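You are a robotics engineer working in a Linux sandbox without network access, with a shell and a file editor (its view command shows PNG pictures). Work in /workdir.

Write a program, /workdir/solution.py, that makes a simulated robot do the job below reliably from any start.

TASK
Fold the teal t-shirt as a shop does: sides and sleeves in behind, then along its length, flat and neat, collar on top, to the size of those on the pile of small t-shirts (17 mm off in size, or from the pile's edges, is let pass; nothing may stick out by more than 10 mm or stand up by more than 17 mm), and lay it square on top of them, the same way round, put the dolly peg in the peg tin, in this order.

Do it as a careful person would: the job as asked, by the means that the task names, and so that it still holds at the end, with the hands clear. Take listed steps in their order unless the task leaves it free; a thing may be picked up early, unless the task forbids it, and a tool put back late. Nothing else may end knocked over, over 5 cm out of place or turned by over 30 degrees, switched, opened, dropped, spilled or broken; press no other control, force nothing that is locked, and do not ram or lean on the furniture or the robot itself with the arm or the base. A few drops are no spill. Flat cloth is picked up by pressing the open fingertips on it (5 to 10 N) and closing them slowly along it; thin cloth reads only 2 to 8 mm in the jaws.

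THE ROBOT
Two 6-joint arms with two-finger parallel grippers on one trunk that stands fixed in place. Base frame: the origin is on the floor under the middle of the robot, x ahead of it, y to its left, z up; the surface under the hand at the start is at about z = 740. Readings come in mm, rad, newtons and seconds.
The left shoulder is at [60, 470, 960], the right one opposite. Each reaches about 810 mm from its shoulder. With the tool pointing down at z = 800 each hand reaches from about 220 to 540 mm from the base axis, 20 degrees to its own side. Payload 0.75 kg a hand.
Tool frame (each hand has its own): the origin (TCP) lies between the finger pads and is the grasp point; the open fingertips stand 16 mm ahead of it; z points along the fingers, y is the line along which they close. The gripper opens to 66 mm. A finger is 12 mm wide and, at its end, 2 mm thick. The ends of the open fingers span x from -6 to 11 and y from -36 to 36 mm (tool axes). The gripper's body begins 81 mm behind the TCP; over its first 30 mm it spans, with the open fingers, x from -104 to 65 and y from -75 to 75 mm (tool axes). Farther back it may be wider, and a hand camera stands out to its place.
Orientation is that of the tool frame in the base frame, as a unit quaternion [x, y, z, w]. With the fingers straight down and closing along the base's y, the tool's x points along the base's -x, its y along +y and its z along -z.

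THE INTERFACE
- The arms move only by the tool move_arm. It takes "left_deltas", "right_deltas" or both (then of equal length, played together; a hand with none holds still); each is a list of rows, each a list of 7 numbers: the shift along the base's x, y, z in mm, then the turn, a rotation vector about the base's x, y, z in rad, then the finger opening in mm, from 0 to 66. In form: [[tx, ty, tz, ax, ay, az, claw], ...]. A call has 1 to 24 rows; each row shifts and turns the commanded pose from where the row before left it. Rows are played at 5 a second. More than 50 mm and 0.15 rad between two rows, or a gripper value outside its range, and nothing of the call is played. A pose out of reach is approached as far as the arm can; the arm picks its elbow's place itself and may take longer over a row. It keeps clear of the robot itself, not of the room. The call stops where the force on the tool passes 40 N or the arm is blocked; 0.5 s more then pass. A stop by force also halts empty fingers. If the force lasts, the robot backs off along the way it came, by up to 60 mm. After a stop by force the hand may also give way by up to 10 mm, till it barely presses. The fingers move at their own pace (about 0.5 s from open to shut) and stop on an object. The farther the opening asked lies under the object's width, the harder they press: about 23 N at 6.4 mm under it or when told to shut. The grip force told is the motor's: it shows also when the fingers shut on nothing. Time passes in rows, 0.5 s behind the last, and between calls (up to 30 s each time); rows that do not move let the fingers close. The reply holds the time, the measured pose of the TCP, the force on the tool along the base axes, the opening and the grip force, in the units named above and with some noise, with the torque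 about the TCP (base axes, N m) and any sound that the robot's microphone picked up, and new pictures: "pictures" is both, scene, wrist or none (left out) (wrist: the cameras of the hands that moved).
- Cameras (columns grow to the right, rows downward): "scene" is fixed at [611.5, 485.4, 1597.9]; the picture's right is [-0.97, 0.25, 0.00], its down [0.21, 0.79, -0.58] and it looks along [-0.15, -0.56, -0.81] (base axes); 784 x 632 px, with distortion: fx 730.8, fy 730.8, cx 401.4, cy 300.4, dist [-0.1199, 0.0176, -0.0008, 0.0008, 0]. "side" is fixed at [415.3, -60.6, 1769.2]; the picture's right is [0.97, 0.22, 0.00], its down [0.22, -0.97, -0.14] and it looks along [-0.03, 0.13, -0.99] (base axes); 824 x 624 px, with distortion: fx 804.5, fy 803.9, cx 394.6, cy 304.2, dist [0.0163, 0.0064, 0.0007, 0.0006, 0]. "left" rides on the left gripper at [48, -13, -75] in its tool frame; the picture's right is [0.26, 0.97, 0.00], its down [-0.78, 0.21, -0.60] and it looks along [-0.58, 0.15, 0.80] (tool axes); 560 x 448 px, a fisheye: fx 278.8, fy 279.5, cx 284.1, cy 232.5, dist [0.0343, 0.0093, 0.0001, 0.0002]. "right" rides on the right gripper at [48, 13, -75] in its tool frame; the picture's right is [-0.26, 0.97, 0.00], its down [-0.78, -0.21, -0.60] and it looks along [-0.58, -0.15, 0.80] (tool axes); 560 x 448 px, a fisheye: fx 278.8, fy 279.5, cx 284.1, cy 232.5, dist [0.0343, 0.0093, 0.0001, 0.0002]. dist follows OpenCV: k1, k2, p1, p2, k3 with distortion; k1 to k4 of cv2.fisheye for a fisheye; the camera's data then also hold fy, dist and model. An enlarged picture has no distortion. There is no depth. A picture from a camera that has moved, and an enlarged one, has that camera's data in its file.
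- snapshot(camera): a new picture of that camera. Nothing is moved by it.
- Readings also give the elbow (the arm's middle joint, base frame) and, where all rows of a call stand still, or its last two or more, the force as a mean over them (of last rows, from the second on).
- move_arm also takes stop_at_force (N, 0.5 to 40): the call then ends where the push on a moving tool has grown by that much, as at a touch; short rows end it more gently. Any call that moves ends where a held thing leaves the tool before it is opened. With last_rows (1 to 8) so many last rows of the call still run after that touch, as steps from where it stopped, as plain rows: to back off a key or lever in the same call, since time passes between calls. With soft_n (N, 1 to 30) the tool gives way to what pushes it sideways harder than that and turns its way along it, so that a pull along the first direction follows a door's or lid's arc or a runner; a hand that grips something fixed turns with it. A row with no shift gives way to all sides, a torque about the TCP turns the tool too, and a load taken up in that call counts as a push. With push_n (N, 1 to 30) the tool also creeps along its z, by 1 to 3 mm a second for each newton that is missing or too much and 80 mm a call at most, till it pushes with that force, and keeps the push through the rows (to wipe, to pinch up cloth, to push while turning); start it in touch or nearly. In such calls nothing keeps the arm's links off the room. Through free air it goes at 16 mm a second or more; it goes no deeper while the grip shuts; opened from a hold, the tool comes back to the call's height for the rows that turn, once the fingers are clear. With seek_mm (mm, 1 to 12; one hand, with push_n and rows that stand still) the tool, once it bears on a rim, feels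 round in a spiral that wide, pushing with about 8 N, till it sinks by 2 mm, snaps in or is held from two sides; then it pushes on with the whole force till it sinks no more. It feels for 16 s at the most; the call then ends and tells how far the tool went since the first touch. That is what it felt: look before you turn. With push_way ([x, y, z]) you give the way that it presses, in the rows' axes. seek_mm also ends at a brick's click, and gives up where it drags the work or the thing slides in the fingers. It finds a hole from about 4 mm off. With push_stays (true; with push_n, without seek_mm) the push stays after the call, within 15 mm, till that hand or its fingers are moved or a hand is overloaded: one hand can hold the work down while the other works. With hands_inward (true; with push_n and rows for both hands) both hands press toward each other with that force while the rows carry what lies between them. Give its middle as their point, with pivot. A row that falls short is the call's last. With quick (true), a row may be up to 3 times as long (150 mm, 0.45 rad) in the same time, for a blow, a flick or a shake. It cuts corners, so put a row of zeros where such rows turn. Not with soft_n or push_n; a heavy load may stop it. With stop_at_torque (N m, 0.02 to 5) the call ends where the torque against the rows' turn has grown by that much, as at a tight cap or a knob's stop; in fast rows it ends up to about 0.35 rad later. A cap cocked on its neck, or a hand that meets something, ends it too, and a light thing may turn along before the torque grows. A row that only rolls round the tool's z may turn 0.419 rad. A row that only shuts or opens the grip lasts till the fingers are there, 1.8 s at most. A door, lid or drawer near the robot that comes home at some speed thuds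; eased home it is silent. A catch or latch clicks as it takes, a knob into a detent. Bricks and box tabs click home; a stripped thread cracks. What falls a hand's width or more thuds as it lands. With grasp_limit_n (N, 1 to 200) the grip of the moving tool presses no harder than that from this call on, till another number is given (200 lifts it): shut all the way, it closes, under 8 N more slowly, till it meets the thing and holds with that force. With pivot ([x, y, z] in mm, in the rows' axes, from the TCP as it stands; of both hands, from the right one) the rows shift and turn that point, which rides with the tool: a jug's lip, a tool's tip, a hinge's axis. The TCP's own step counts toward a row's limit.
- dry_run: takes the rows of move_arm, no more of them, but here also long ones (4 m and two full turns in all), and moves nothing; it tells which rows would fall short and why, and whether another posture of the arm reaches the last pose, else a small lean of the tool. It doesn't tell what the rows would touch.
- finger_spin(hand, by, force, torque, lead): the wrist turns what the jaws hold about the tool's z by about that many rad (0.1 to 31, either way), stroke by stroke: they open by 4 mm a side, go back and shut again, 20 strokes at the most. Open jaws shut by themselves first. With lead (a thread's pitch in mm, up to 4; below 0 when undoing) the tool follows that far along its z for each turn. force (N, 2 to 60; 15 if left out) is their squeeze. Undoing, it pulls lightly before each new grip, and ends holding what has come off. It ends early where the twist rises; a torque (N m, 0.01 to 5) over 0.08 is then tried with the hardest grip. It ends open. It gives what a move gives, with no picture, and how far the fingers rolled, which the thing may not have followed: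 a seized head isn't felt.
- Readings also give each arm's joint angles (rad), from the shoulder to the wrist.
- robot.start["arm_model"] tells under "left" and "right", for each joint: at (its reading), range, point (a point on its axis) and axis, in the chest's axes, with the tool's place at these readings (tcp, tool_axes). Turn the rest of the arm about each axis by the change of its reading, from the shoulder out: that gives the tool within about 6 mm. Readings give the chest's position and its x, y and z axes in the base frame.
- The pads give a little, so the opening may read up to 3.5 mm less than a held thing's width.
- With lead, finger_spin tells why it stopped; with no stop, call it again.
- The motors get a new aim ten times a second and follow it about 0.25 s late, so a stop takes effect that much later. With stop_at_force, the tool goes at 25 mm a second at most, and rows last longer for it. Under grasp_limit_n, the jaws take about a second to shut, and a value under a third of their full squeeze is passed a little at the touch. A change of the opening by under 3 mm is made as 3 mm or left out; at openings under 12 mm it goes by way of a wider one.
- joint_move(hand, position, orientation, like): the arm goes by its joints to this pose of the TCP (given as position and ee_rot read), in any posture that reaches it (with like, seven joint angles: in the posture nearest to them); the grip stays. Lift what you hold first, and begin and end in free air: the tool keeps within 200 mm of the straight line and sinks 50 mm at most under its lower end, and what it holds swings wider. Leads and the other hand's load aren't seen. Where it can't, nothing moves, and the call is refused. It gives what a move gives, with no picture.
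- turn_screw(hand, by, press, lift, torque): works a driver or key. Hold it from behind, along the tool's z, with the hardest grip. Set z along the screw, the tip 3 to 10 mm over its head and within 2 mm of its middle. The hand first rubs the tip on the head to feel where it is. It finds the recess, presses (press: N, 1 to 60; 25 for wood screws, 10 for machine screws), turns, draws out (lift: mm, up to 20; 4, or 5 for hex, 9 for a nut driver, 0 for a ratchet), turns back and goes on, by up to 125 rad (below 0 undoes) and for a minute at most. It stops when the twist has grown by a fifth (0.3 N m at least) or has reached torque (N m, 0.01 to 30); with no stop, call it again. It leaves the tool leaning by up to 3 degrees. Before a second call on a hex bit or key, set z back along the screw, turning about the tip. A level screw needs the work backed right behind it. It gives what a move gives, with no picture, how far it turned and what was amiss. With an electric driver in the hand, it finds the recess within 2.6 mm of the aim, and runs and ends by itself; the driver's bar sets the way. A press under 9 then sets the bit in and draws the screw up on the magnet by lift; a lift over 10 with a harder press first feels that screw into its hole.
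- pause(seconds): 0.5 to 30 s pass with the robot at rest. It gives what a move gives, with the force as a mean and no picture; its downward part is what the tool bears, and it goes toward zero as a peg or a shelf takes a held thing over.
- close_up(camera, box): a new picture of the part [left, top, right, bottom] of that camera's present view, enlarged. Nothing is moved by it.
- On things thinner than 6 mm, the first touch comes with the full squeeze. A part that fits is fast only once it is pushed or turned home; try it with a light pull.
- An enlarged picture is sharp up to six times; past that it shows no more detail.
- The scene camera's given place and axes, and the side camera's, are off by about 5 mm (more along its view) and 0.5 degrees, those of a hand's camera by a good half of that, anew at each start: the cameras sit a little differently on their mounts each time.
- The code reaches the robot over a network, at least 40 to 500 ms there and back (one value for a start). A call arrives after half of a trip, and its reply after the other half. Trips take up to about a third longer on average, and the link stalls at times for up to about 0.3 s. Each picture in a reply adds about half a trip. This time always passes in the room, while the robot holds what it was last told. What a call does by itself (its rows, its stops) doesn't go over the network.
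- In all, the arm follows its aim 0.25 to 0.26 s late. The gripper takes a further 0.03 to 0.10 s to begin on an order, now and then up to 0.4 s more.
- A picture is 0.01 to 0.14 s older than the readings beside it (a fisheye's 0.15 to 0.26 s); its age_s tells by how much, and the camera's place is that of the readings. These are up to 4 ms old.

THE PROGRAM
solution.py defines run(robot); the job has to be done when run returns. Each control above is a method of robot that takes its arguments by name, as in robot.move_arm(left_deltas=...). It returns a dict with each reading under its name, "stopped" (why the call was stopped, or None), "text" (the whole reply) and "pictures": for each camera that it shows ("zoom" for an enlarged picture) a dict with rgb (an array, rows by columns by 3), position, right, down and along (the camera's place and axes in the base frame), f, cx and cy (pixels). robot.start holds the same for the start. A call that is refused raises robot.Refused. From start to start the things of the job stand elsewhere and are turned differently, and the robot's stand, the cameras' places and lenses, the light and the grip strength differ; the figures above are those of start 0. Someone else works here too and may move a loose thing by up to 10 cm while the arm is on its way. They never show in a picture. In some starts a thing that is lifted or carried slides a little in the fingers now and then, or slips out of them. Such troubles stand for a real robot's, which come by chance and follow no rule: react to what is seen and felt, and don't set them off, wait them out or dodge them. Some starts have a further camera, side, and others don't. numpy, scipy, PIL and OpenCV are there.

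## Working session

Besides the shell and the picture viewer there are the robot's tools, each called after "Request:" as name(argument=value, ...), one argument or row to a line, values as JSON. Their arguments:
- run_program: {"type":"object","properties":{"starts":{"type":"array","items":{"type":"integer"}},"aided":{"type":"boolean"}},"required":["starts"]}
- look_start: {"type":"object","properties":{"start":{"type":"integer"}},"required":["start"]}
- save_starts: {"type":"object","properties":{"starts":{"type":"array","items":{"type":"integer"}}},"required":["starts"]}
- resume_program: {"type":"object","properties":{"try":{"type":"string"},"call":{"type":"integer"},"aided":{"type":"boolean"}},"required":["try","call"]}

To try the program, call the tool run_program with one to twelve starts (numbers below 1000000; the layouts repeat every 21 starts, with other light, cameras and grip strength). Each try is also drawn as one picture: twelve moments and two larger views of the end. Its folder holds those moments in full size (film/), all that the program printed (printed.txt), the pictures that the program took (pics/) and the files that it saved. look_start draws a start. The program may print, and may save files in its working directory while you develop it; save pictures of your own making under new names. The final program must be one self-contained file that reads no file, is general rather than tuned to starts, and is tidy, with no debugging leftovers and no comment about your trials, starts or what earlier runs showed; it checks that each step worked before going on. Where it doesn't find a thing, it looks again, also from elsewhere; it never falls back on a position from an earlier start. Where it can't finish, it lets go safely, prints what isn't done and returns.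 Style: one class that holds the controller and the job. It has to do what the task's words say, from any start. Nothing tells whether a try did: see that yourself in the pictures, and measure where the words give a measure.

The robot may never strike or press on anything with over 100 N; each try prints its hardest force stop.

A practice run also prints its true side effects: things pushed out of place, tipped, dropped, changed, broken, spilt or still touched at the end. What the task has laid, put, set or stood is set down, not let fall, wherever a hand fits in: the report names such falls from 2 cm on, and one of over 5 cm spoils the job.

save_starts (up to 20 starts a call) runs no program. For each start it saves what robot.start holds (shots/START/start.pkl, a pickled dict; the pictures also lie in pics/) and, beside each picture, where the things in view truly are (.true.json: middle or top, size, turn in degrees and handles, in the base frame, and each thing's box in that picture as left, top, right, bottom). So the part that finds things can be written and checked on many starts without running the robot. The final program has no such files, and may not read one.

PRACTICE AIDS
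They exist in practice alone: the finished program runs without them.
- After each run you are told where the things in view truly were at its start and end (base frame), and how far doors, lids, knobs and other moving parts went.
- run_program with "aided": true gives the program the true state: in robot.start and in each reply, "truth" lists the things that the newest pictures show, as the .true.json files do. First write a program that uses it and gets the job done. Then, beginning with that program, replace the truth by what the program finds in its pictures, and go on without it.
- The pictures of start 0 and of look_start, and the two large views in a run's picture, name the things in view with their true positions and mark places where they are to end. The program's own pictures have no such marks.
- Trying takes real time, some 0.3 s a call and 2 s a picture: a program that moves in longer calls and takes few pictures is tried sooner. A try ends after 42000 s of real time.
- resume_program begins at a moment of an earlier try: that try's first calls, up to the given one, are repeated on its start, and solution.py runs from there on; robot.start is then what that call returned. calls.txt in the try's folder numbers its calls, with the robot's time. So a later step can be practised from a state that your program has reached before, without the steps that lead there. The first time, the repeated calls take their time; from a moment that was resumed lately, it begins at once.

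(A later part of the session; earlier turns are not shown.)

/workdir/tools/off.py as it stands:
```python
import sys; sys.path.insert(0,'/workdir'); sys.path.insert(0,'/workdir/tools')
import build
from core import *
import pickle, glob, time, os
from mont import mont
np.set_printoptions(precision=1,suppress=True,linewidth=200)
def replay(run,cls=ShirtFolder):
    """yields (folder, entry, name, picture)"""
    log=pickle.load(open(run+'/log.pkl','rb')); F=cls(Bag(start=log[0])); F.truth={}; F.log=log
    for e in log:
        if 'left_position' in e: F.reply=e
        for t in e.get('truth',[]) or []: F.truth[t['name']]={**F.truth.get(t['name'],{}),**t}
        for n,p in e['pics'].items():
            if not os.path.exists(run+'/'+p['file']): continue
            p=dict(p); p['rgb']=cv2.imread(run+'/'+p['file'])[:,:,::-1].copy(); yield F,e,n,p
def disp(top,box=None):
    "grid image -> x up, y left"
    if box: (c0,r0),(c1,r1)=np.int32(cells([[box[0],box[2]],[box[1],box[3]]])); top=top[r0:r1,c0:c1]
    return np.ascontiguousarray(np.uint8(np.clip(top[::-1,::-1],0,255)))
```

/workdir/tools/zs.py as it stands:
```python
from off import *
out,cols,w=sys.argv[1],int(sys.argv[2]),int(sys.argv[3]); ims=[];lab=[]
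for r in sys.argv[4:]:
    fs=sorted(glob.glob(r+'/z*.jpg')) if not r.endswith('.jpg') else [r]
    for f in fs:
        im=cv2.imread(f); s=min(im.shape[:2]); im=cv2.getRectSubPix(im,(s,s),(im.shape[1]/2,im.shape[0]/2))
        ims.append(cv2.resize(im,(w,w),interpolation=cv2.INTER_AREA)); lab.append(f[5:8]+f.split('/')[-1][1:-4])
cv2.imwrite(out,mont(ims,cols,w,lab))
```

```bash
cd /workdir; for r in runs/040_*; do echo "== $r"; grep -E "^(LYING|NUDGE|PILE|STACK|TIDY|REPORT)" $r/out.txt | cut -c1-135; done; rm -f a.png; python tools/zs.py a.png 6 320 $(for r in runs/040_*; do ls $r/z*folded.jpg | tail -1;  ls $r/z*on1.jpg | tail -1; ls $r/z*_on*.jpg | tail -1; done 2>/dev/null)
```

```text
== runs/040_start105
PILE [ 531.7 -532.4] 33.3 [([521.0, -539.0], 32), ([529.0, -539.0], 33), ([522.0, -538.0], 30)]
REPORT folded com [-18.  -4.] neck [100.  -4.] [[-110, -90], [86, -95], [99, 80], [-104, 90]] z 13.0 60.0 slab [521.0, -539.0] -58.0
STACK True [ 2.1 -1.2  1.6  0. ]
LYING [ 7.4 -0. ] -2.6 [-98.1 -98.8] [103.4  89.5] size [202.4 185. ] 0.836 True False
REPORT on1 com [ 2. -5.] neck [ 92. -17.] [[-86, -75], [95, -101], [89, 79], [-97, 54]] z 19.0 57.0 slab [519.0, -534.0] -61.0
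NUDGE [-65.  40.] [-20.6  -6.5]
LYING [-0.  -0.6] 0.4 [-108.5  -96.1] [98.6 89.3] size [206.8 185.6] 0.847 True False
REPORT on2 com [-2. -6.] neck [ 89. -11.] [[-86, -79], [95, -96], [82, 86], [-110, 49]] z 18.0 54.0 slab [519.0, -534.0] -61.0
LYING [ 1.7 -1.2] 2.4 [-108.   -97.9] [103.5  90.9] size [207.6 190.3] 0.865 True False
REPORT on3 com [-2. -5.] neck [92. -7.] [[-81, -86], [96, -99], [82, 88], [-110, 49]] z 16.0 46.0 slab [519.0, -534.0] -61.0
TIDY False
== runs/040_start107
PILE [ 379.6 -716.2] -26.1 [([380.0, -717.0], -27), ([387.0, -720.0], -26), ([384.0, -712.0], -28)]
REPORT folded com [-11.  -0.] neck [100.  -9.] [[-94, -92], [93, -87], [90, 87], [-101, 88]] z 13.0 42.0 slab [380.0, -717.0] -117.0
STACK True [ 1.1 -1.2  1.6  0. ]
LYING [ 1.6 -5.4] 1.6 [-105.5  -90. ] [114.7  82.9] size [220.4 175.4] 0.863 True False
REPORT on1 com [-5. -7.] neck [ 77. -13.] [[-98, -81], [108, -88], [80, 69], [-103, 63]] z 17.0 48.0 slab [381.0, -717.0] -117.0
NUDGE [-15. -40.] [-7.8 16.7]
LYING [ 0.5 -3.6] 2.4 [-107.2  -88.5] [115.6  84.9] size [221.9 177.4] 0.865 True False
REPORT on2 com [-5. -5.] neck [ 77. -12.] [[-98, -79], [108, -88], [80, 69], [-104, 65]] z 15.0 48.0 slab [381.0, -717.0] -117.0
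LYING [-0.6 -3.1] 1.1 [-108.2  -89.9] [115.3  86.5] size [222.2 178. ] 0.880 True False
REPORT on3 com [-5. -5.] neck [ 76. -11.] [[-98, -81], [108, -88], [82, 72], [-103, 68]] z 14.0 44.0 slab [381.0, -717.0] -117.0
TIDY True
== runs/040_start108
PILE [ 557.4 -649.3] 32.0 [([544.0, -649.0], 31), ([553.0, -649.0], 32), ([545.0, -648.0], 30)]
REPORT folded com [-22.  -2.] neck [95. -2.] [[-116, -83], [79, -94], [84, 95], [-113, 82]] z 12.0 38.0 slab [544.0, -649.0] -59.0
STACK True [ 2.1 -1.2  1.6  0. ]
LYING [3.1 1.1] 1.5 [-109.1  -91.7] [108.3  90.4] size [214.6 183.3] 0.854 True False
REPORT on1 com [0. 1.] neck [ 95. -10.] [[-75, -81], [108, -85], [84, 83], [-103, 57]] z 18.0 55.0 slab [542.0, -645.0] -61.0
LYING [4.3 0.5] 1.6 [-108.6  -95.4] [112.7  91. ] size [218.1 187.2] 0.870 True False
REPORT on2 com [0. 1.] neck [99. -6.] [[-75, -81], [101, -98], [83, 84], [-108, 60]] z 15.0 42.0 slab [542.0, -645.0] -61.0
TIDY True
== runs/040_start111
PILE [ 533.9 -507.2] -16.2 [([541.0, -505.0], -17), ([549.0, -513.0], -16), ([544.0, -504.0], -18)]
REPORT folded com [-8.  3.] neck [107. -17.] [[-99, -85], [94, -94], [94, 78], [-88, 90]] z 13.0 46.0 slab [541.0, -505.0] -107.0
STACK True [ 1.2 -0.8  1.6  0. ]
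LYING [-0.2 -3. ] 1.7 [-107.1  -93.2] [109.   88.6] size [215.9 183.3] 0.891 True False
REPORT on1 com [-10.  -3.] neck [82.  6.] [[-95, -75], [96, -93], [82, 74], [-107, 68]] z 18.0 51.0 slab [540.0, -506.0] -107.0
LYING [-0.7 -3.9] 2.7 [-109.5  -93.4] [109.6  87.8] size [215.  184.5] 0.905 True False
REPORT on2 com [-10.  -3.] neck [81.  8.] [[-95, -79], [95, -93], [84, 76], [-111, 68]] z 15.0 41.0 slab [540.0, -506.0] -107.0
TIDY True
== runs/040_start114
PILE [ 517.4 -647.8] -23.5 [([514.0, -644.0], -25), ([521.0, -648.0], -24), ([517.0, -639.0], -26)]
REPORT folded com [-15.   3.] neck [99. -2.] [[-106, -89], [66, -105], [85, 106], [-103, 97]] z 13.0 53.0 slab [514.0, -644.0] -115.0
STACK True [ 1.1 -1.1  1.6  0. ]
LYING [-1.6  0.5] 2.7 [-108.4  -92. ] [108.6  95.7] size [215.5 189.3] 0.876 True False
REPORT on1 com [-6.  3.] neck [93. -8.] [[-100, -65], [104, -89], [66, 95], [-107, 64]] z 17.0 43.0 slab [514.0, -644.0] -115.0
LYING [-2.5 -1.2] 4.7 [-110.6  -91.8] [110.3  96.3] size [214.5 190.8] 0.892 True False
REPORT on2 com [-6.  3.] neck [94. -8.] [[-99, -67], [105, -90], [65, 97], [-112, 63]] z 14.0 36.0 slab [514.0, -644.0] -115.0
TIDY True
== runs/040_start115
PILE [ 378.6 -620.6] 24.7 [([382.0, -621.0], 24), ([392.0, -623.0], 25), ([384.0, -618.0], 22)]
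REPORT folded com [-8. -7.] neck [ 96. -26.] [[-114, -82], [94, -93], [105, 64], [-80, 87]] z 12.0 39.0 slab [382.0, -621.0] -66.0
STACK True [ 1.9 -1.2  1.6  0. ]
LYING [ 2.8 -1.8] 5.1 [-109.9  -91.3] [116.4  91.9] size [216.5 185.7] 0.887 True False
REPORT on1 com [-0. -9.] neck [91.  6.] [[-88, -87], [117, -90], [76, 73], [-116, 50]] z 15.0 42.0 slab [381.0, -615.0] -69.0
NUDGE [-65. -40.] [-14.2  16.8]
LYING [ 0.7 -1.9] 4.1 [-110.1  -92.6] [112.3  91.9] size [214.6 187. ] 0.891 True False
REPORT on2 com [-2. -8.] neck [89.  4.] [[-91, -85], [110, -95], [76, 73], [-118, 54]] z 14.0 42.0 slab [381.0, -615.0] -69.0
NUDGE [-65. -40.] [-9.4 17. ]
LYING [-1.  -1.2] 2.6 [-110.1  -93.5] [109.7  91.6] size [215.4 186.7] 0.892 True False
REPORT on3 com [-3. -7.] neck [89.  3.] [[-92, -83], [106, -97], [77, 71], [-117, 56]] z 14.0 42.0 slab [381.0, -615.0] -69.0
LYING [-0.7 -0.6] 3.7 [-111.1  -93.8] [112.   92.7] size [216.4 188.2] 0.897 True False
REPORT on4 com [-3. -7.] neck [90.  7.] [[-85, -88], [108, -95], [70, 80], [-118, 57]] z 13.0 38.0 slab [381.0, -615.0] -69.0
TIDY True
== runs/040_start118
== runs/040_start121
PILE [ 444.5 -748.8] 18.9 [([432.0, -750.0], 18), ([444.0, -748.0], 19), ([436.0, -743.0], 16)]
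REPORT folded com [-15.  -5.] neck [103. -27.] [[-112, -86], [91, -99], [96, 82], [-112, 81]] z 14.0 57.0 slab [432.0, -750.0] -72.0
STACK True [ 1.8 -1.2  1.6  0. ]
LYING [15.3 -6.5] -11.4 [-82.7 -96.8] [131.2  96.1] size [220.4 192.8] 0.812 True False
REPORT on1 com [ 7. -7.] neck [118. -19.] [[-72, -102], [102, -98], [120, 20], [-78, 78]] z 21.0 58.0 slab [432.0, -745.0] -75.0
NUDGE [35. 40.] [-33.6  19.5]
LYING [13.2  4.1] -1.1 [-94.  -94.9] [129.1  98.6] size [223.4 193.9] 0.845 True False
REPORT on2 com [-1.  0.] neck [112.  10.] [[-72, -102], [106, -80], [114, 48], [-97, 77]] z 19.0 58.0 slab [432.0, -745.0] -75.0
NUDGE [-15.   0.] [-24.6  -8.2]
LYING [6.8 0.7] -0.9 [-102.2  -96.8] [122.7  93.2] size [225.3 189.8] 0.856 True False
REPORT on3 com [-6. -4.] neck [106.   9.] [[-73, -103], [97, -86], [108, 47], [-104, 72]] z 17.0 47.0 slab [432.0, -745.0] -75.0
NUDGE [-65.   0.] [-18.5  -4.6]
LYING [3.9 0.3] -0.2 [-105.7  -96.7] [120.8  91.4] size [226.3 188. ] 0.862 True False
REPORT on4 com [-7. -3.] neck [105.   8.] [[-74, -102], [96, -87], [107, 46], [-99, 79]] z 17.0 47.0 slab [432.0, -745.0] -75.0
LYING [5.9 1.1] 2.0 [-104.4  -96.7] [121.4  93.6] size [226.1 189.9] 0.877 True False
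REPORT on5 com [-6. -4.] neck [108.  12.] [[-74, -102], [100, -86], [95, 58], [-101, 78]] z 16.0 43.0 slab [432.0, -745.0] -75.0
TIDY True
== runs/040_start122
PILE [ 606.4 -591.2] 25.2 [([606.0, -593.0], 24), ([616.0, -595.0], 25), ([609.0, -591.0], 23)]
REPORT folded com [-12.   1.] neck [107. -20.] [[-107, -83], [86, -102], [92, 84], [-101, 80]] z 13.0 47.0 slab [606.0, -593.0] -66.0
STACK True [ 2.  -1.2  1.6  0. ]
LYING [-0.2 -1.4] 5.5 [-108.6  -86.5] [106.7  88.2] size [206.8 179.6] 0.809 True False
REPORT on1 com [ 0. -4.] neck [82. -4.] [[-84, -76], [103, -76], [71, 75], [-110, 47]] z 19.0 55.0 slab [606.0, -593.0] -66.0
NUDGE [-65.  40.] [ 9.7 18.2]
LYING [0.6 1.2] 2.5 [-106.1  -87.1] [106.7  90.1] size [208.8 179.1] 0.816 True False
REPORT on2 com [ 1. -3.] neck [81. -4.] [[-90, -67], [91, -93], [71, 75], [-108, 52]] z 19.0 54.0 slab [606.0, -593.0] -66.0
LYING [ 1.  -1.4] 6.1 [-109.4  -86.2] [108.2  88.6] size [208.  178.8] 0.820 True False
REPORT on3 com [ 1. -4.] neck [82. -4.] [[-86, -75], [92, -93], [72, 76], [-111, 51]] z 16.0 46.0 slab [606.0, -593.0] -66.0
TIDY False
== runs/040_start123
PILE [ 362.2 -626.2] 20.2 [([358.0, -630.0], 19), ([369.0, -629.0], 20), ([361.0, -624.0], 18)]
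REPORT folded com [-8. -4.] neck [109.   4.] [[-94, -91], [96, -91], [103, 79], [-103, 85]] z 13.0 57.0 slab [358.0, -630.0] -71.0
STACK True [ 1.9 -1.2  1.6  0. ]
LYING [5.  5.4] -4.0 [-100.2  -93.7] [109.5  94. ] size [211.5 182.8] 0.883 True False
REPORT on1 com [2. 6.] neck [ 96. -22.] [[-80, -59], [98, -98], [97, 75], [-90, 83]] z 19.0 49.0 slab [358.0, -630.0] -71.0
NUDGE [-65.   0.] [-10.4 -20.7]
LYING [-0.5 -2.5] 0.1 [-108.9  -97. ] [105.6  87.3] size [214.5 184.4] 0.878 True False
REPORT on2 com [-3. -1.] neck [ 93. -21.] [[-89, -71], [96, -100], [88, 75], [-101, 68]] z 17.0 47.0 slab [358.0, -630.0] -71.0
LYING [-0.7 -1. ] -0.8 [-109.5  -96.7] [104.6  87.8] size [214.2 184. ] 0.901 True False
REPORT on3 com [-3.  0.] neck [ 96. -17.] [[-90, -71], [98, -99], [88, 79], [-101, 71]] z 15.0 37.0 slab [358.0, -630.0] -71.0
TIDY True
== runs/040_start124
PILE [ 547.5 -494.1] 10.9 [([544.0, -500.0], 9), ([556.0, -495.0], 10), ([550.0, -491.0], 8)]
REPORT folded com [-9. -5.] neck [104. -23.] [[-105, -85], [95, -98], [101, 81], [-97, 83]] z 13.0 50.0 slab [544.0, -500.0] -81.0
STACK True [ 1.7 -1.2  1.6  0. ]
LYING [7.3 0.7] -0.3 [-102.   -95.3] [114.6 102.7] size [216.9 197.7] 0.883 True False
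REPORT on1 com [0. 3.] neck [83.  4.] [[-88, -71], [109, -95], [95, 79], [-98, 74]] z 17.0 42.0 slab [544.0, -500.0] -81.0
NUDGE [-65.   0.] [-19.2  -2.5]
LYING [4.5 1.3] -0.1 [-106.7  -94.1] [113.  103.5] size [219.8 197.4] 0.885 True False
REPORT on2 com [-2.  2.] neck [83.  8.] [[-88, -71], [109, -93], [91, 83], [-102, 73]] z 16.0 40.0 slab [544.0, -500.0] -81.0
LYING [4.7 3. ] 1.6 [-106.8  -94.5] [114.3 103.5] size [219.  200.1] 0.889 True False
REPORT on3 com [-2.  3.] neck [85. 12.] [[-88, -71], [108, -96], [90, 87], [-102, 74]] z 14.0 35.0 slab [544.0, -500.0] -81.0
TIDY False
== runs/040_start125
PILE [ 356.4 -703.5] 10.0 [([346.0, -707.0], 9), ([358.0, -702.0], 10), ([352.0, -698.0], 7)]
REPORT folded com [-10.  -2.] neck [104.   1.] [[-97, -87], [91, -91], [105, 85], [-99, 79]] z 13.0 52.0 slab [346.0, -707.0] -81.0
STACK True [ 1.7 -1.2  1.6  0. ]
LYING [2.5 2.3] 2.9 [-111.5  -86.2] [106.6  88.5] size [213.3 180.4] 0.838 True False
REPORT on1 com [-4.  4.] neck [ 95. -12.] [[-84, -66], [113, -87], [84, 68], [-108, 65]] z 19.0 56.0 slab [346.0, -707.0] -82.0
NUDGE [ 35. -40.] [-13.4 -12.2]
LYING [ 2.4 -1.7] 1.8 [-110.6  -91.6] [110.5  84.8] size [217.4 179.7] 0.845 True False
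REPORT on2 com [-4.  1.] neck [ 99. -13.] [[-85, -68], [108, -92], [86, 64], [-109, 62]] z 18.0 55.0 slab [346.0, -707.0] -82.0
LYING [ 1.6 -2. ] 2.7 [-112.9  -92.7] [110.5  86. ] size [217.9 182.4] 0.846 True False
REPORT on3 com [-5.  1.] neck [100. -11.] [[-87, -68], [109, -94], [85, 69], [-113, 61]] z 16.0 46.0 slab [346.0, -707.0] -82.0
TIDY False
```

View /workdir/a.png

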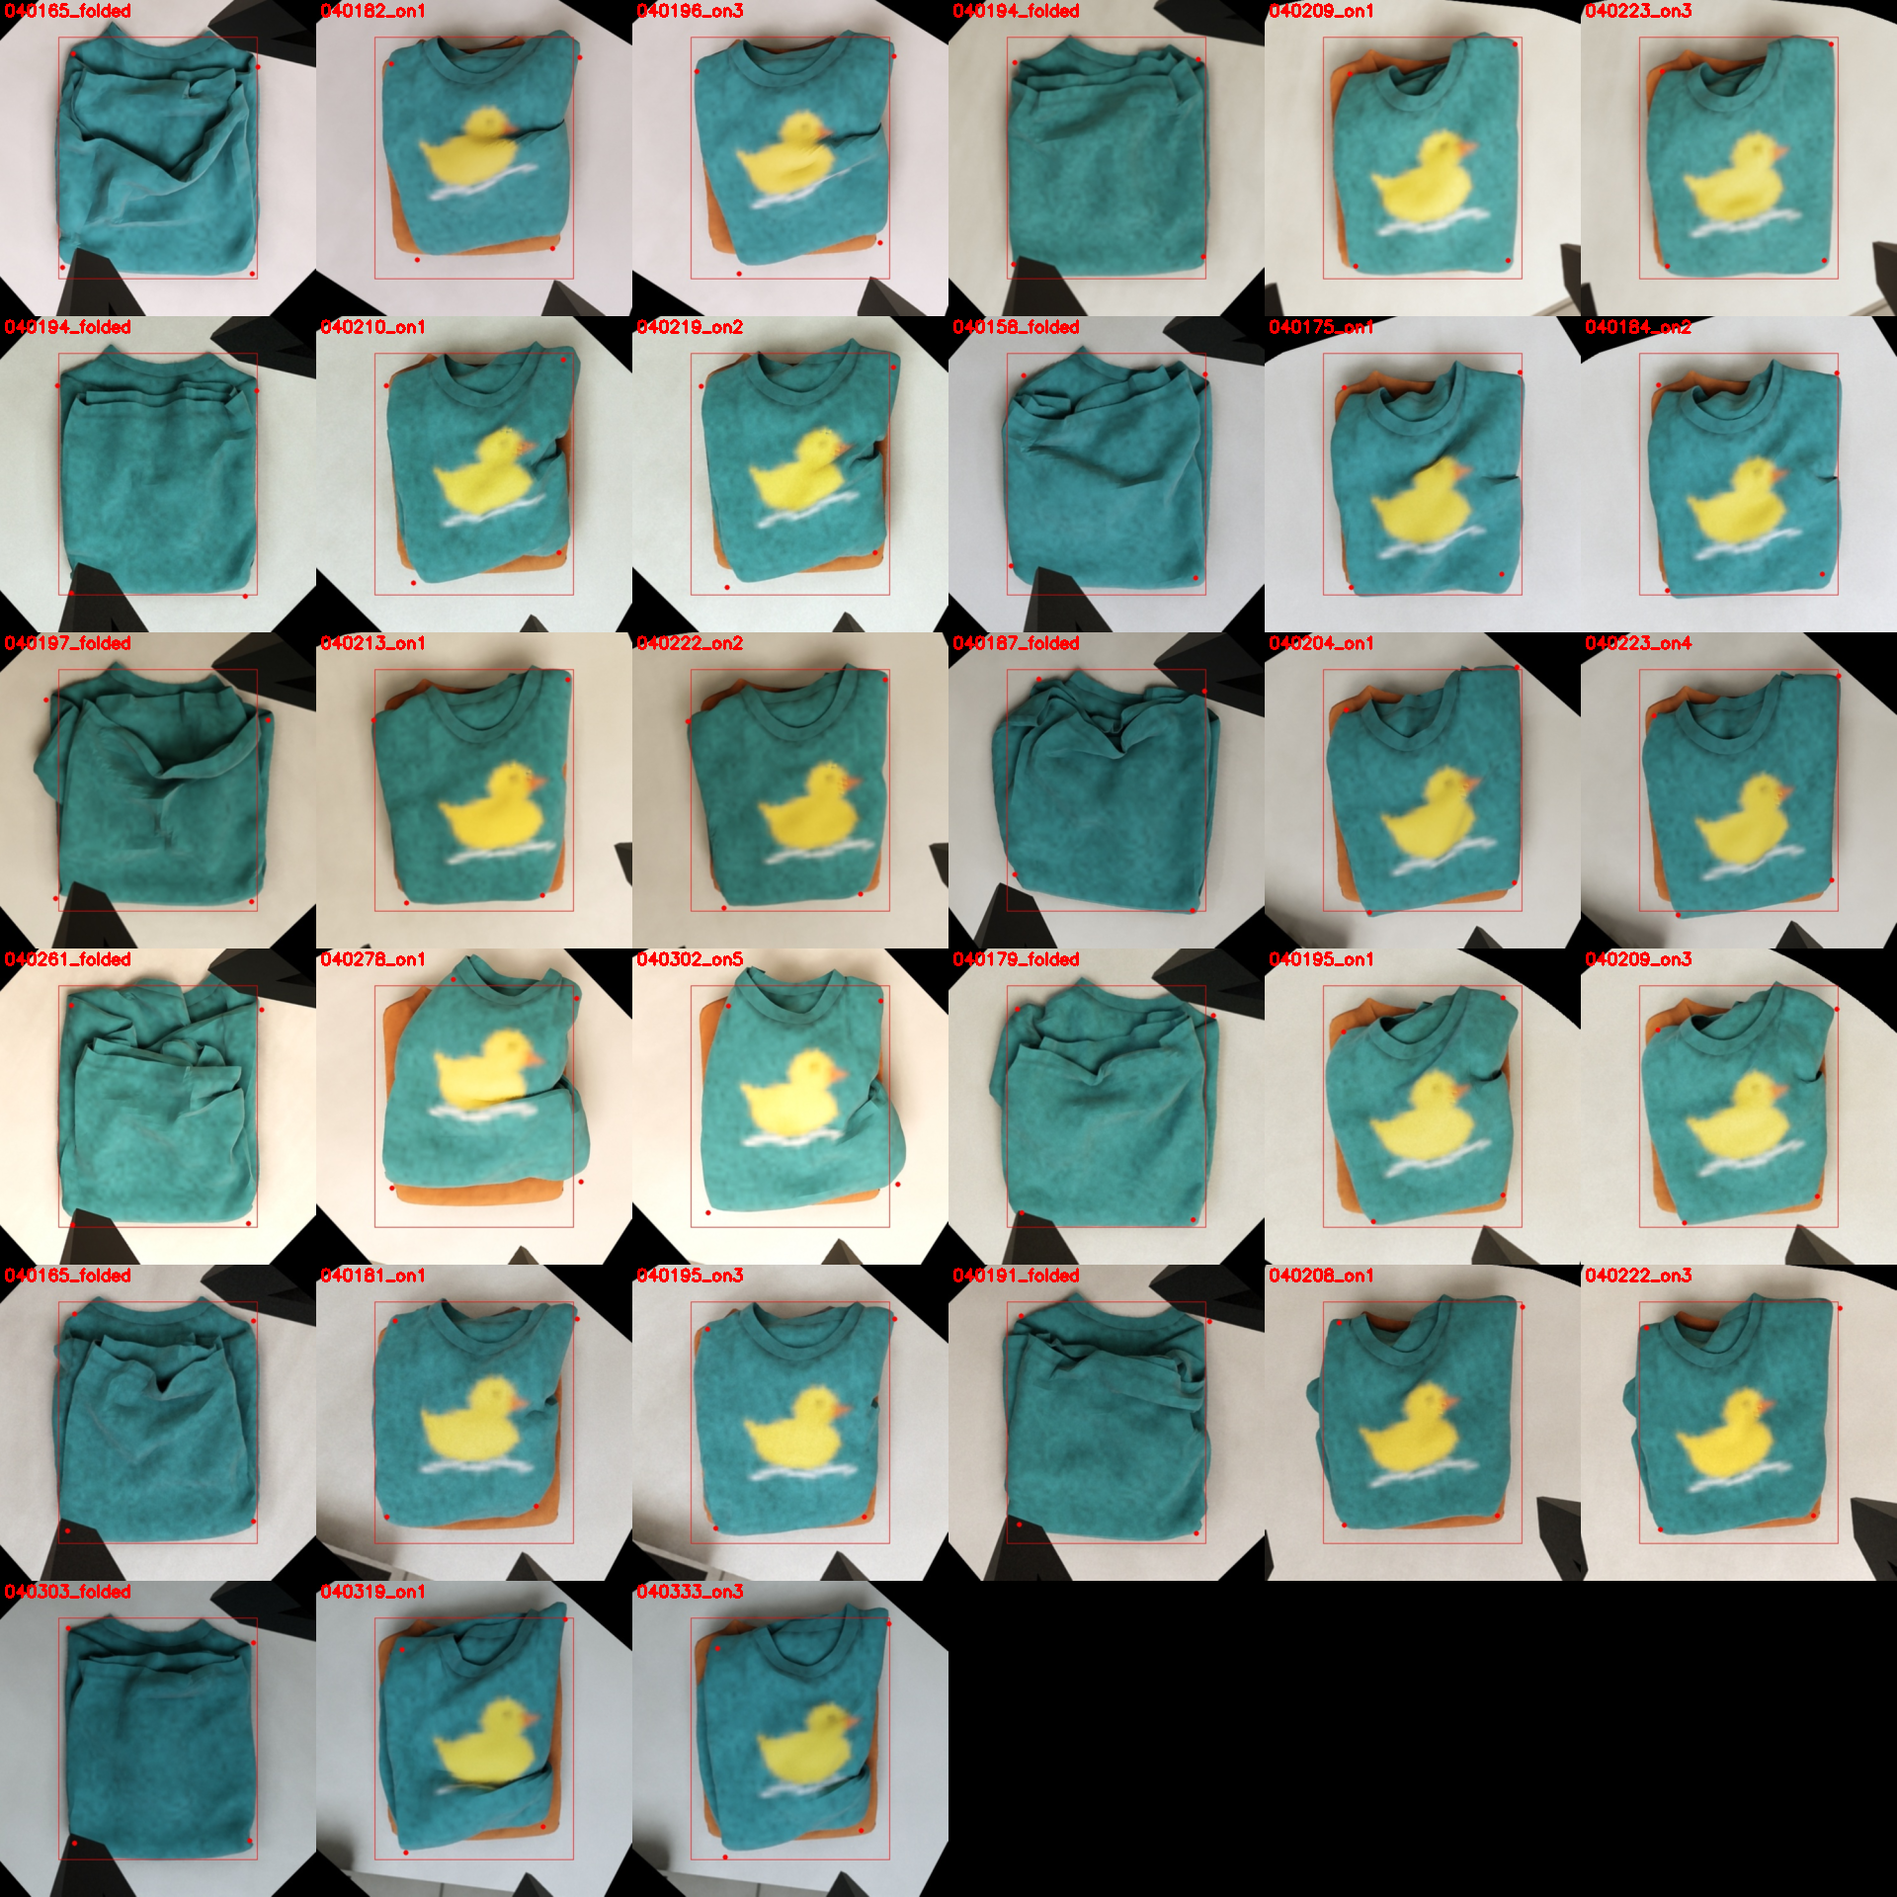

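```bash
cd /workdir && for r in runs/040_*; do echo $r $(stat -c %y $r/p000_scene.jpg | cut -c12-16) $(stat -c %y $r/log.pkl | cut -c12-16) $(stat -c %y $r/film.png | cut -c12-16); done; rm -f a.png; python tools/zs.py a.png 6 320 runs/040_*/z*end.jpg; grep -E "^(FIT|LAYBY|==|    !!)" runs/040_start118/out.txt | cut -c1-200
```

```text
runs/040_start105 12:36 13:58 00:00
runs/040_start107 12:35 13:51 00:00
runs/040_start108 12:35 13:56 00:00
runs/040_start111 12:35 13:42 00:00
runs/040_start114 12:36 13:46 00:00
runs/040_start115 12:35 13:52 00:00
runs/040_start118 12:36 14:46 00:00
runs/040_start121 12:36 14:19 00:00
runs/040_start122 12:36 13:47 00:00
runs/040_start123 12:36 13:42 00:00
runs/040_start124 12:35 13:55 00:00
runs/040_start125 12:35 14:19 00:00
==  spread n=44 area=32532 hid=0.00 duck=0 [[530.0, 58.0, 741.0], [464.0, 67.0, 741.0], [422.0, 72.0, 745.0], [612.0, 54.0, 741.0]] [423.0, 119.0, 741.0] [513.0, 48.0, 766.0] 813.0
FIT [302.3 -17.3] 18.8 0.230 [104.4 -98.5] [342.1 102.8] size [237.7 201.3] sleeve 0.0
LAYBY [array([378.6, 101.6]), array([637.9,  57. ])] True [(np.float64(11.8), 263), (np.float64(14.4), 236), (np.float64(19.4), 207)]
==  spread n=56 area=31452 hid=0.01 duck=0 [[491.0, 19.0, 741.0], [431.0, 52.0, 741.0], [395.0, 74.0, 745.0], [552.0, -16.0, 746.0]] [417.0, 118.0, 741.0] [468.0, 11.0, 762.0] 801.0
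FIT [267.2 -51.8] 21.3 0.223 [  96.9 -116.8] [299.2 119. ] size [202.3 235.7] sleeve 0.0
LAYBY [array([368.7, 115.2]), array([575.5, -36.7])] True [(np.float64(12.2), 219), (np.float64(13.7), 257), (np.float64(16.9), 224)]
==  spread n=83 area=75632 hid=0.02 duck=0 [[517.0, -165.0, 742.0], [441.0, 91.0, 742.0], [606.0, 130.0, 741.0], [724.0, -79.0, 751.0]] [726.0, 133.0, 760.0] [634.0, 30.0, 754.0] 801.0
FIT [386.  -14.9] 7.1 0.537 [  43.2 -155.8] [372.7 145.5] size [329.5 301.2] sleeve 0.0
LAYBY [array([429.2,  99.8]), array([ 533. , -153.6])] False [(np.float64(1.7), 298), (np.float64(3.9), 274), (np.float64(4.1), 259)]
==  spread n=109 area=119848 hid=0.01 duck=0 [[390.0, -148.0, 742.0], [401.0, 130.0, 744.0], [694.0, 118.0, 741.0], [686.0, -202.0, 815.0]] [788.0, -33.0, 742.0] [602.0, -20.0, 751.0] 820.0
FIT [374.1   1.2] -5.8 0.850 [   1.9 -186.1] [404.7 172.9] size [402.8 359.1] sleeve 2516.0
LAYBY [array([391.8, 137.4]), array([ 379. , -145.4])] False [(np.float64(0.8), 283), (np.float64(3.2), 341), (np.float64(3.4), 342)]
==  spread n=129 area=120000 hid=0.01 duck=0 [[412.0, -155.0, 745.0], [400.0, 128.0, 745.0], [696.0, 156.0, 741.0], [744.0, -152.0, 818.0]] [786.0, 1.0, 742.0] [615.0, -3.0, 751.0] 820.0
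FIT [383.4 -12.8] 2.1 0.843 [   1.8 -172.4] [399.6 177.7] size [397.8 350.1] sleeve 1608.0
LAYBY [array([643.8, 166.9]), array([ 675.7, -172.1])] True [(np.float64(0.8), 294), (np.float64(1.6), 307), (np.float64(4.5), 352)]
    !! ['stopped in row 1 (right hand): the force on the tool passed its limit at 48 N (the readings are from after the stop); the commanded pose is now the measured one']
    !! ["left hand out of reach, approached as far as the arm can: row 4 (row 4: the arm can't take that pose from this posture; short by 17.0 mm and 0.122 rad)"]
    !! ['stopped in row 5 (right hand): the force on the tool passed its limit at 53 N (the readings are from after the stop); the commanded pose is now the measured one']
==  spread n=155 area=86676 hid=0.00 duck=0 [[498.0, -96.0, 742.0], [562.0, 184.0, 749.0], [773.0, 219.0, 746.0], [739.0, -222.0, 803.0]] [729.0, -12.0, 742.0] [696.0, 10.0, 756.0] 821.0
FIT [477.4  48.1] -8.2 0.612 [  33.5 -215.4] [335.2 220.8] size [301.6 436.2] sleeve 3064.0
LAYBY [array([550.1, 186.5]), array([496.7, -93.4])] False [(np.float64(1.0), 285), (np.float64(3.7), 304), (np.float64(4.3), 298)]
==  spread n=179 area=116064 hid=0.01 duck=0 [[404.0, -140.0, 742.0], [408.0, 134.0, 752.0], [693.0, 146.0, 741.0], [755.0, -134.0, 791.0]] [796.0, 7.0, 748.0] [610.0, 5.0, 749.0] 797.0
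FIT [385.    3.1] -1.0 0.823 [  -0. -164.] [399.4 179.3] size [399.5 343.4] sleeve 772.0
LAYBY [array([653.6, 172.7]), array([ 677.6, -165.2])] True [(np.float64(1.3), 284), (np.float64(1.3), 302), (np.float64(2.1), 311)]
    !! ["left hand out of reach, approached as far as the arm can: row 4 (row 4: the arm can't take that pose from this posture; short by 12.0 mm and 0.105 rad)"]
    !! ['stopped in row 3 (right hand): the force on the tool passed its limit at 49 N (the readings are from after the stop); the commanded pose is now the measured one']
==  spread n=207 area=90096 hid=0.00 duck=0 [[514.0, -163.0, 742.0], [541.0, 128.0, 750.0], [762.0, 172.0, 741.0], [703.0, -237.0, 788.0]] [730.0, -9.0, 742.0] [693.0, -23.0, 753.0] 820.0
FIT [460.6 -16.1] -2.0 0.635 [  50.6 -224.3] [336.4 215.6] size [285.7 439.8] sleeve 4268.0
LAYBY [array([529.8, 131. ]), array([ 514.8, -159.3])] False [(np.float64(0.9), 291), (np.float64(1.0), 303), (np.float64(6.8), 247)]
==  spread n=225 area=125684 hid=0.01 duck=0 [[399.0, -143.0, 742.0], [412.0, 145.0, 755.0], [704.0, 159.0, 741.0], [736.0, -173.0, 741.0]] [768.0, 9.0, 742.0] [613.0, 3.0, 747.0] 783.0
FIT [385.1  -1.1] 0.3 0.884 [   0.5 -194.4] [392.7 201.9] size [392.2 396.3] sleeve 4100.0
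LAYBY [array([652.7, 200.4]), array([ 655. , -175.6])] True [(np.float64(1.9), 280), (np.float64(4.4), 342), (np.float64(8.1), 264)]
    !! ["right hand out of reach, approached as far as the arm can: row 1 (row 1: the arm can't take that pose from this posture; short by 0.0 mm and 0.07 rad)"]
==  spread n=248 area=83236 hid=0.01 duck=0 [[533.0, -164.0, 742.0], [556.0, 126.0, 755.0], [754.0, 209.0, 741.0], [735.0, -242.0, 745.0]] [711.0, -14.0, 742.0] [699.0, -20.0, 748.0] 782.0
FIT [460.1 -18.7] 0.4 0.581 [  67.2 -236.9] [316.7 228.8] size [249.5 465.8] sleeve 4688.0
LAYBY [array([548.7, 131.3]), array([ 534.5, -163.2])] False [(np.float64(0.7), 295), (np.float64(9.2), 250), (np.float64(12.5), 245)]
==  spread n=265 area=127168 hid=0.00 duck=0 [[394.0, -146.0, 742.0], [408.0, 140.0, 751.0], [696.0, 166.0, 741.0], [703.0, -159.0, 741.0]] [767.0, 18.0, 743.0] [612.0, 6.0, 746.0] 780.0
FIT [384.9  -1.5] 1.0 0.883 [   1.1 -203.4] [392.6 202.5] size [391.6 405.9] sleeve 4816.0
LAYBY [array([ 390.6, -145.3]), array([ 683.9, -199.7])] False [(np.float64(1.2), 299), (np.float64(1.7), 280), (np.float64(4.4), 320)]
==  spread n=282 area=114548 hid=0.00 duck=0 [[406.0, 161.0, 744.0], [639.0, 182.0, 742.0], [781.0, -52.0, 741.0], [390.0, -181.0, 734.0]] [642.0, -156.0, 759.0] [580.0, -23.0, 747.0] 772.0
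FIT [366.   26.4] -6.1 0.647 [  16.2 -214.2] [432.  194.1] size [415.9 408.2] sleeve 3372.0
LAYBY [array([645.5, 187.1]), array([397.1, 159.2])] False [(np.float64(4.6), 250), (np.float64(5.0), 331), (np.float64(7.1), 277)]
==  spread n=300 area=114724 hid=0.00 duck=0 [[404.0, -123.0, 743.0], [437.0, 101.0, 742.0], [686.0, 140.0, 741.0], [712.0, -132.0, 741.0]] [774.0, 25.0, 742.0] [610.0, 10.0, 749.0] 782.0
FIT [376.4   0.1] 1.4 0.810 [  -0.9 -166.5] [408.9 176.5] size [409.8 343. ] sleeve 1632.0
LAYBY [array([ 392.6, -127.7]), array([ 649.5, -151.8])] False [(np.float64(4.8), 358), (np.float64(4.8), 305), (np.float64(5.4), 354)]
==  spread n=319 area=113228 hid=0.00 duck=0 [[410.0, 139.0, 743.0], [667.0, 122.0, 741.0], [814.0, -122.0, 741.0], [424.0, -156.0, 741.0]] [626.0, -188.0, 744.0] [577.0, -56.0, 748.0] 777.0
FIT [387.3 -14.3] -4.2 0.692 [  -2.2 -184.7] [425.9 190.1] size [428.1 374.8] sleeve 2788.0
LAYBY [array([396.7, 135.9]), array([665.1, 132.7])] True [(np.float64(1.9), 323), (np.float64(3.3), 268), (np.float64(7.1), 302)]
==  job n=338 area=96104 hid=0.00 duck=0 [[423.0, 145.0, 743.0], [561.0, 17.0, 756.0], [814.0, -122.0, 741.0], [424.0, -155.0, 741.0]] [626.0, -188.0, 744.0] [572.0, -63.0, 749.0] 776.0
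    !! ["right hand out of reach, approached as far as the arm can: row 2 (row 2: the arm can't take that pose from this posture; short by 5.0 mm and 0.035 rad)"]
==  job n=352 area=43180 hid=0.01 duck=0 [[560.0, 22.0, 742.0], [684.0, 8.0, 742.0], [775.0, -57.0, 741.0], [437.0, -2.0, 743.0]] [602.0, -35.0, 766.0] [607.0, 14.0, 760.0] 796.0
```

View /workdir/a.png

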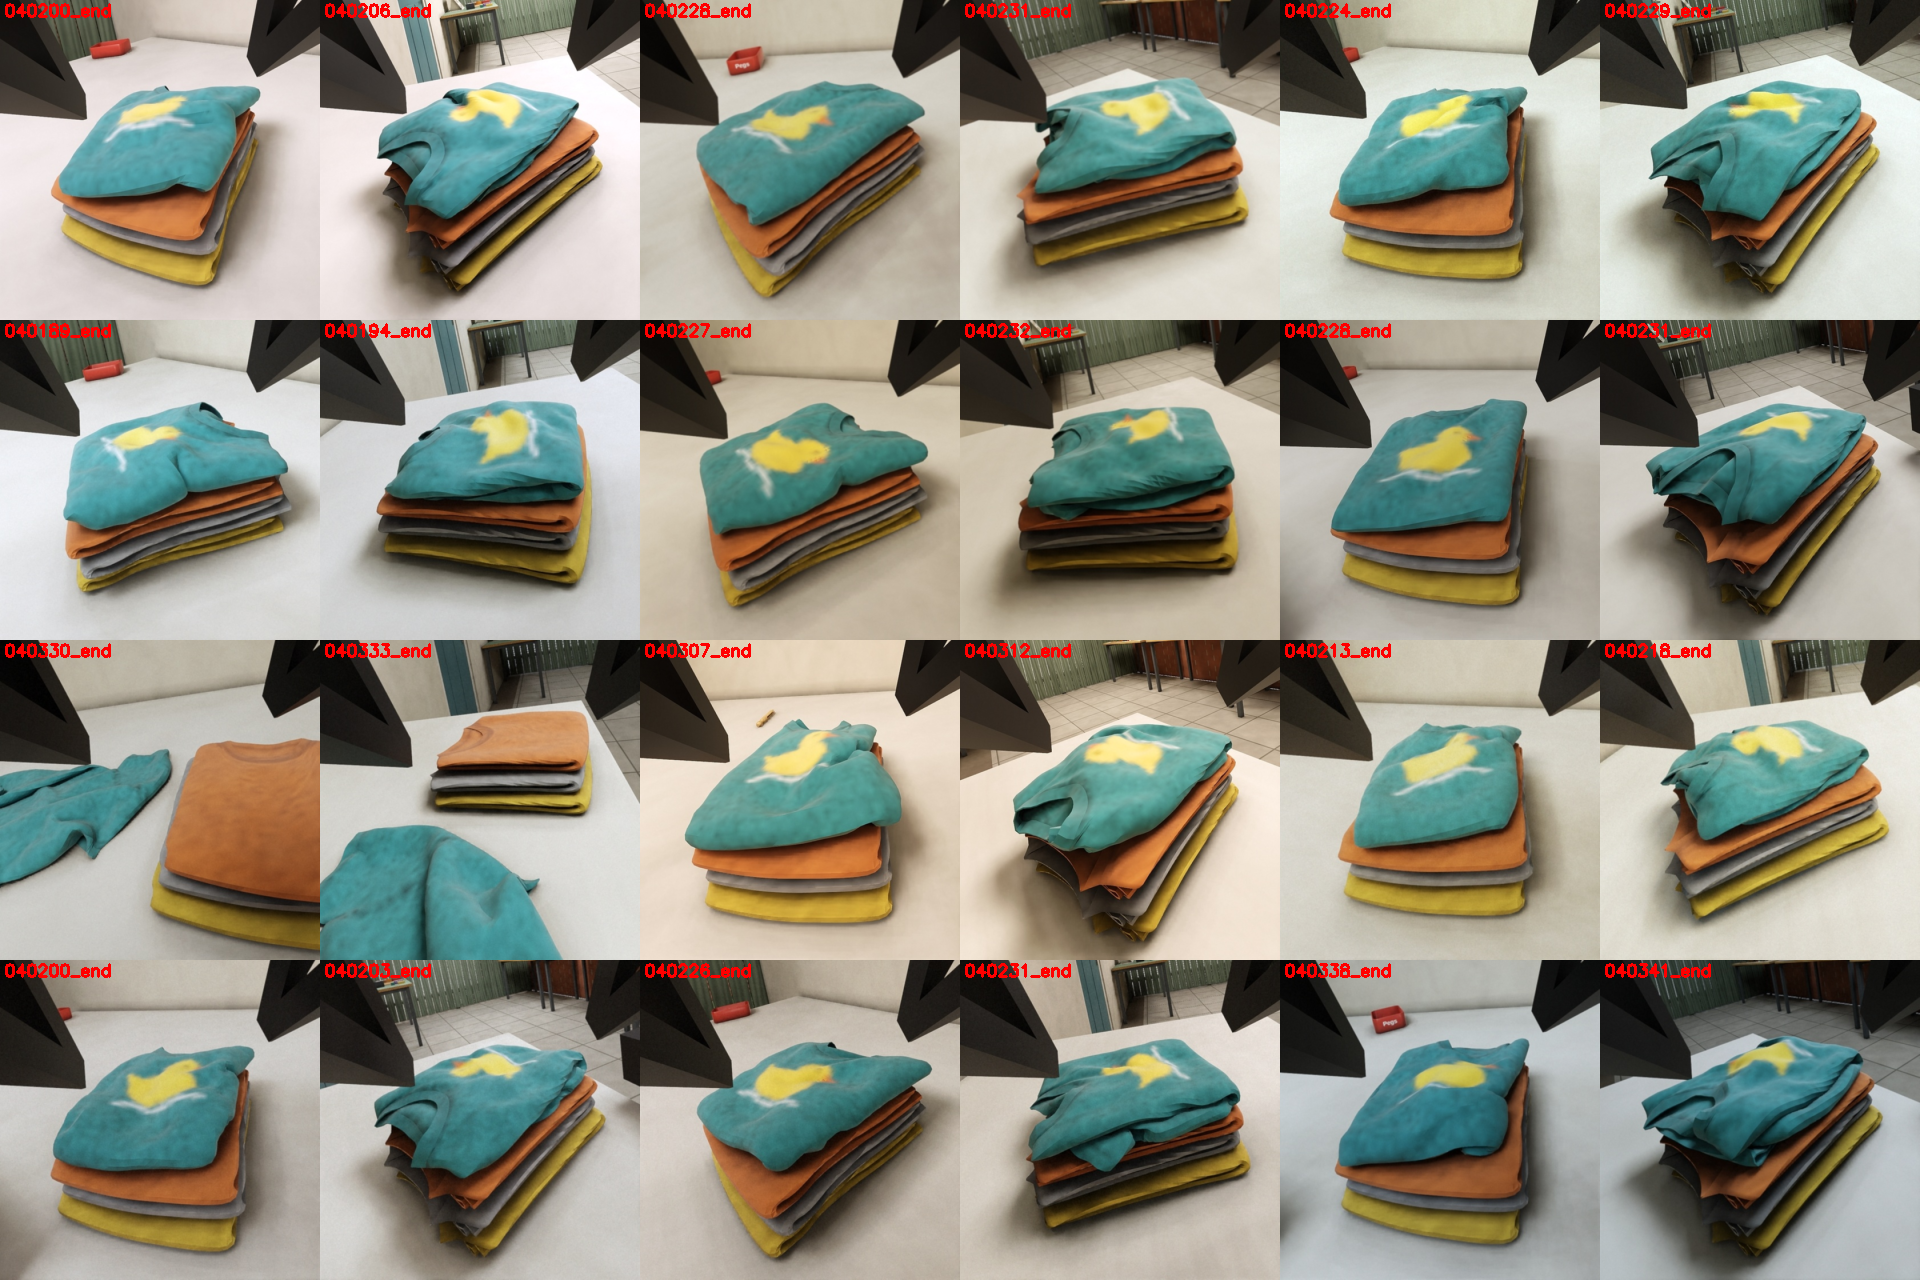

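```bash
cd /workdir && cat tools/maps.py tools/showlay.py; grep -h '!!' runs/040_start1{05,07,08,11,14,15,21,22,23,24,25}/out.txt | cut -c1-220; rm -f a.png; python tools/maps.py a.png 8 240 runs/040_start121 runs/040_start125 runs/040_start115 runs/040_start124
```

```text
from off import *
# maps.py out cols width runs...
out,cols,w=sys.argv[1],int(sys.argv[2]),int(sys.argv[3]); ims=[]
lo,hi=(int(os.environ.get(k,d)) for k,d in(('LO',0),('HI',99))) if (os:=__import__('os')) else 0
for r in sys.argv[4:]:
    row=[]
    for f in sorted(glob.glob(r+'/m[0-9]*.pkl'))[lo:hi]:
        c=pickle.load(open(f,'rb')); im=c.top[:,:,::-1].copy()
        if os.environ.get('OUT'): cv2.polylines(im,[np.int32(cells(c.outline))],True,(0,0,255),1)
        y=c.centre[1] if abs(c.centre[1])>120 else 0; y=np.clip(y,-650,300)
        im=disp(im,(210,810,y-300,y+300)); im=cv2.resize(im,(w,w),interpolation=cv2.INTER_CUBIC)
        cv2.putText(im,f"{r.split('start')[-1]}:{c.n} {c.tag} {c.area/1000:.0f}k z{c.truth.get('top_z',740)-740:.0f}",(3,14),0,.45,(0,0,200),1); row.append(im)
    ims+=row+[np.zeros((w,w,3),np.uint8)]*(-len(row)%cols)
cv2.imwrite(out,mont(ims,cols,w))
import sys; sys.path.insert(0,'tools')
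from off import *
L=pickle.load(open('layouts.pkl','rb')); ims=[]
for k,s in L.items():
    im=np.full((*GRID.shape[:2],3),90,np.uint8); im[s.room>0]=235; im[s.cloth.mask]=(140,140,0)
    for n,c in(('tin',(0,0,200)),('peg',(0,160,220)),('pile',(0,120,255))):
        im[draw(cv2.convexHull(np.float32(place(THINGS[n].skin,s.things[n])[:,:2]))[:,0])]=c
    cv2.polylines(im,[np.int32(cells(place(SHIRT,vec(280,0,0))))],True,(255,0,0),2)
    im=disp(im); cv2.putText(im,str(k),(10,50),0,1.6,(0,0,255),3); ims.append(im)
cv2.imwrite('a.png',mont(ims,4,430))
    !! ['left hand out of reach, approached as far as the arm can: row 3 (row 3: the arm would meet the other arm; short by 19.0 mm and 0.07 rad)']
    !! ["right hand out of reach, approached as far as the arm can: row 2 (row 2: the arm can't take that pose from this posture; short by 4.0 mm and 0.105 rad)"]
    !! ['right hand out of reach, approached as far as the arm can: row 8 (row 8: joint 6 at its end (1 is at the shoulder); short by 6.0 mm and 0.052 rad)']
    !! ["right hand out of reach, approached as far as the arm can: row 14 (row 14: the arm can't take that pose from this posture; short by 4.0 mm and 0.105 rad)"]
    !! ["right hand out of reach, approached as far as the arm can: row 12 (row 12: the arm can't take that pose from this posture; short by 4.0 mm and 0.017 rad)"]
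    !! ['left hand out of reach, approached as far as the arm can: row 3 (row 3: the arm would meet the other arm; short by 8.0 mm and 0.07 rad)']
    !! ["right hand out of reach, approached as far as the arm can: row 14 (row 14: the arm can't take that pose from this posture; short by 3.0 mm and 0.035 rad)"]
    !! ['left hand out of reach, approached as far as the arm can: row 3 (row 3: the arm would meet the other arm; short by 7.0 mm and 0.052 rad)']
    !! ['right hand out of reach, approached as far as the arm can: row 2 (row 2: the arm would meet the other arm; short by 33.0 mm and 0.017 rad)']
    !! ['right hand out of reach, approached as far as the arm can: row 6 (row 6: joint 6 at its end (1 is at the shoulder); short by 13.0 mm and 0.14 rad)']
    !! ['right hand out of reach, approached as far as the arm can: row 13 (row 13: joint 6 at its end (1 is at the shoulder); short by 10.0 mm and 0.122 rad)']
    !! ["right hand out of reach, approached as far as the arm can: row 15 (row 15: the arm can't take that pose from this posture; short by 5.0 mm and 0.105 rad)"]
    !! ["right hand out of reach, approached as far as the arm can: row 12 (row 12: the arm can't take that pose from this posture; short by 3.0 mm and 0.035 rad)"]
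    !! ['left hand out of reach, approached as far as the arm can: row 3 (row 3: the arm would meet the other arm; short by 4.0 mm and 0.017 rad)']
    !! ["left hand out of reach, approached as far as the arm can: row 4 (row 4: the arm would meet the robot's body; short by 3.0 mm and 0.0 rad)"]
    !! ["left hand out of reach, approached as far as the arm can: row 1 (row 1: the arm would meet the robot's body; short by 8.0 mm and 0.122 rad)"]
    !! ["left hand out of reach, approached as far as the arm can: row 1 (row 1: the arm would meet the robot's body; short by 12.0 mm and 0.122 rad)"]
    !! ['right hand out of reach, approached as far as the arm can: row 7 (row 7: joint 6 at its end (1 is at the shoulder); short by 6.0 mm and 0.052 rad)']
    !! ["right hand out of reach, approached as far as the arm can: row 15 (row 15: the arm can't take that pose from this posture; short by 6.0 mm and 0.087 rad)"]
    !! ["right hand out of reach, approached as far as the arm can: row 5 (row 5: the arm can't take that pose from this posture; short by 14.0 mm and 0.105 rad)"]
    !! ['right hand out of reach, approached as far as the arm can: row 8 (row 8: joint 6 at its end (1 is at the shoulder); short by 11.0 mm and 0.14 rad)']
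```

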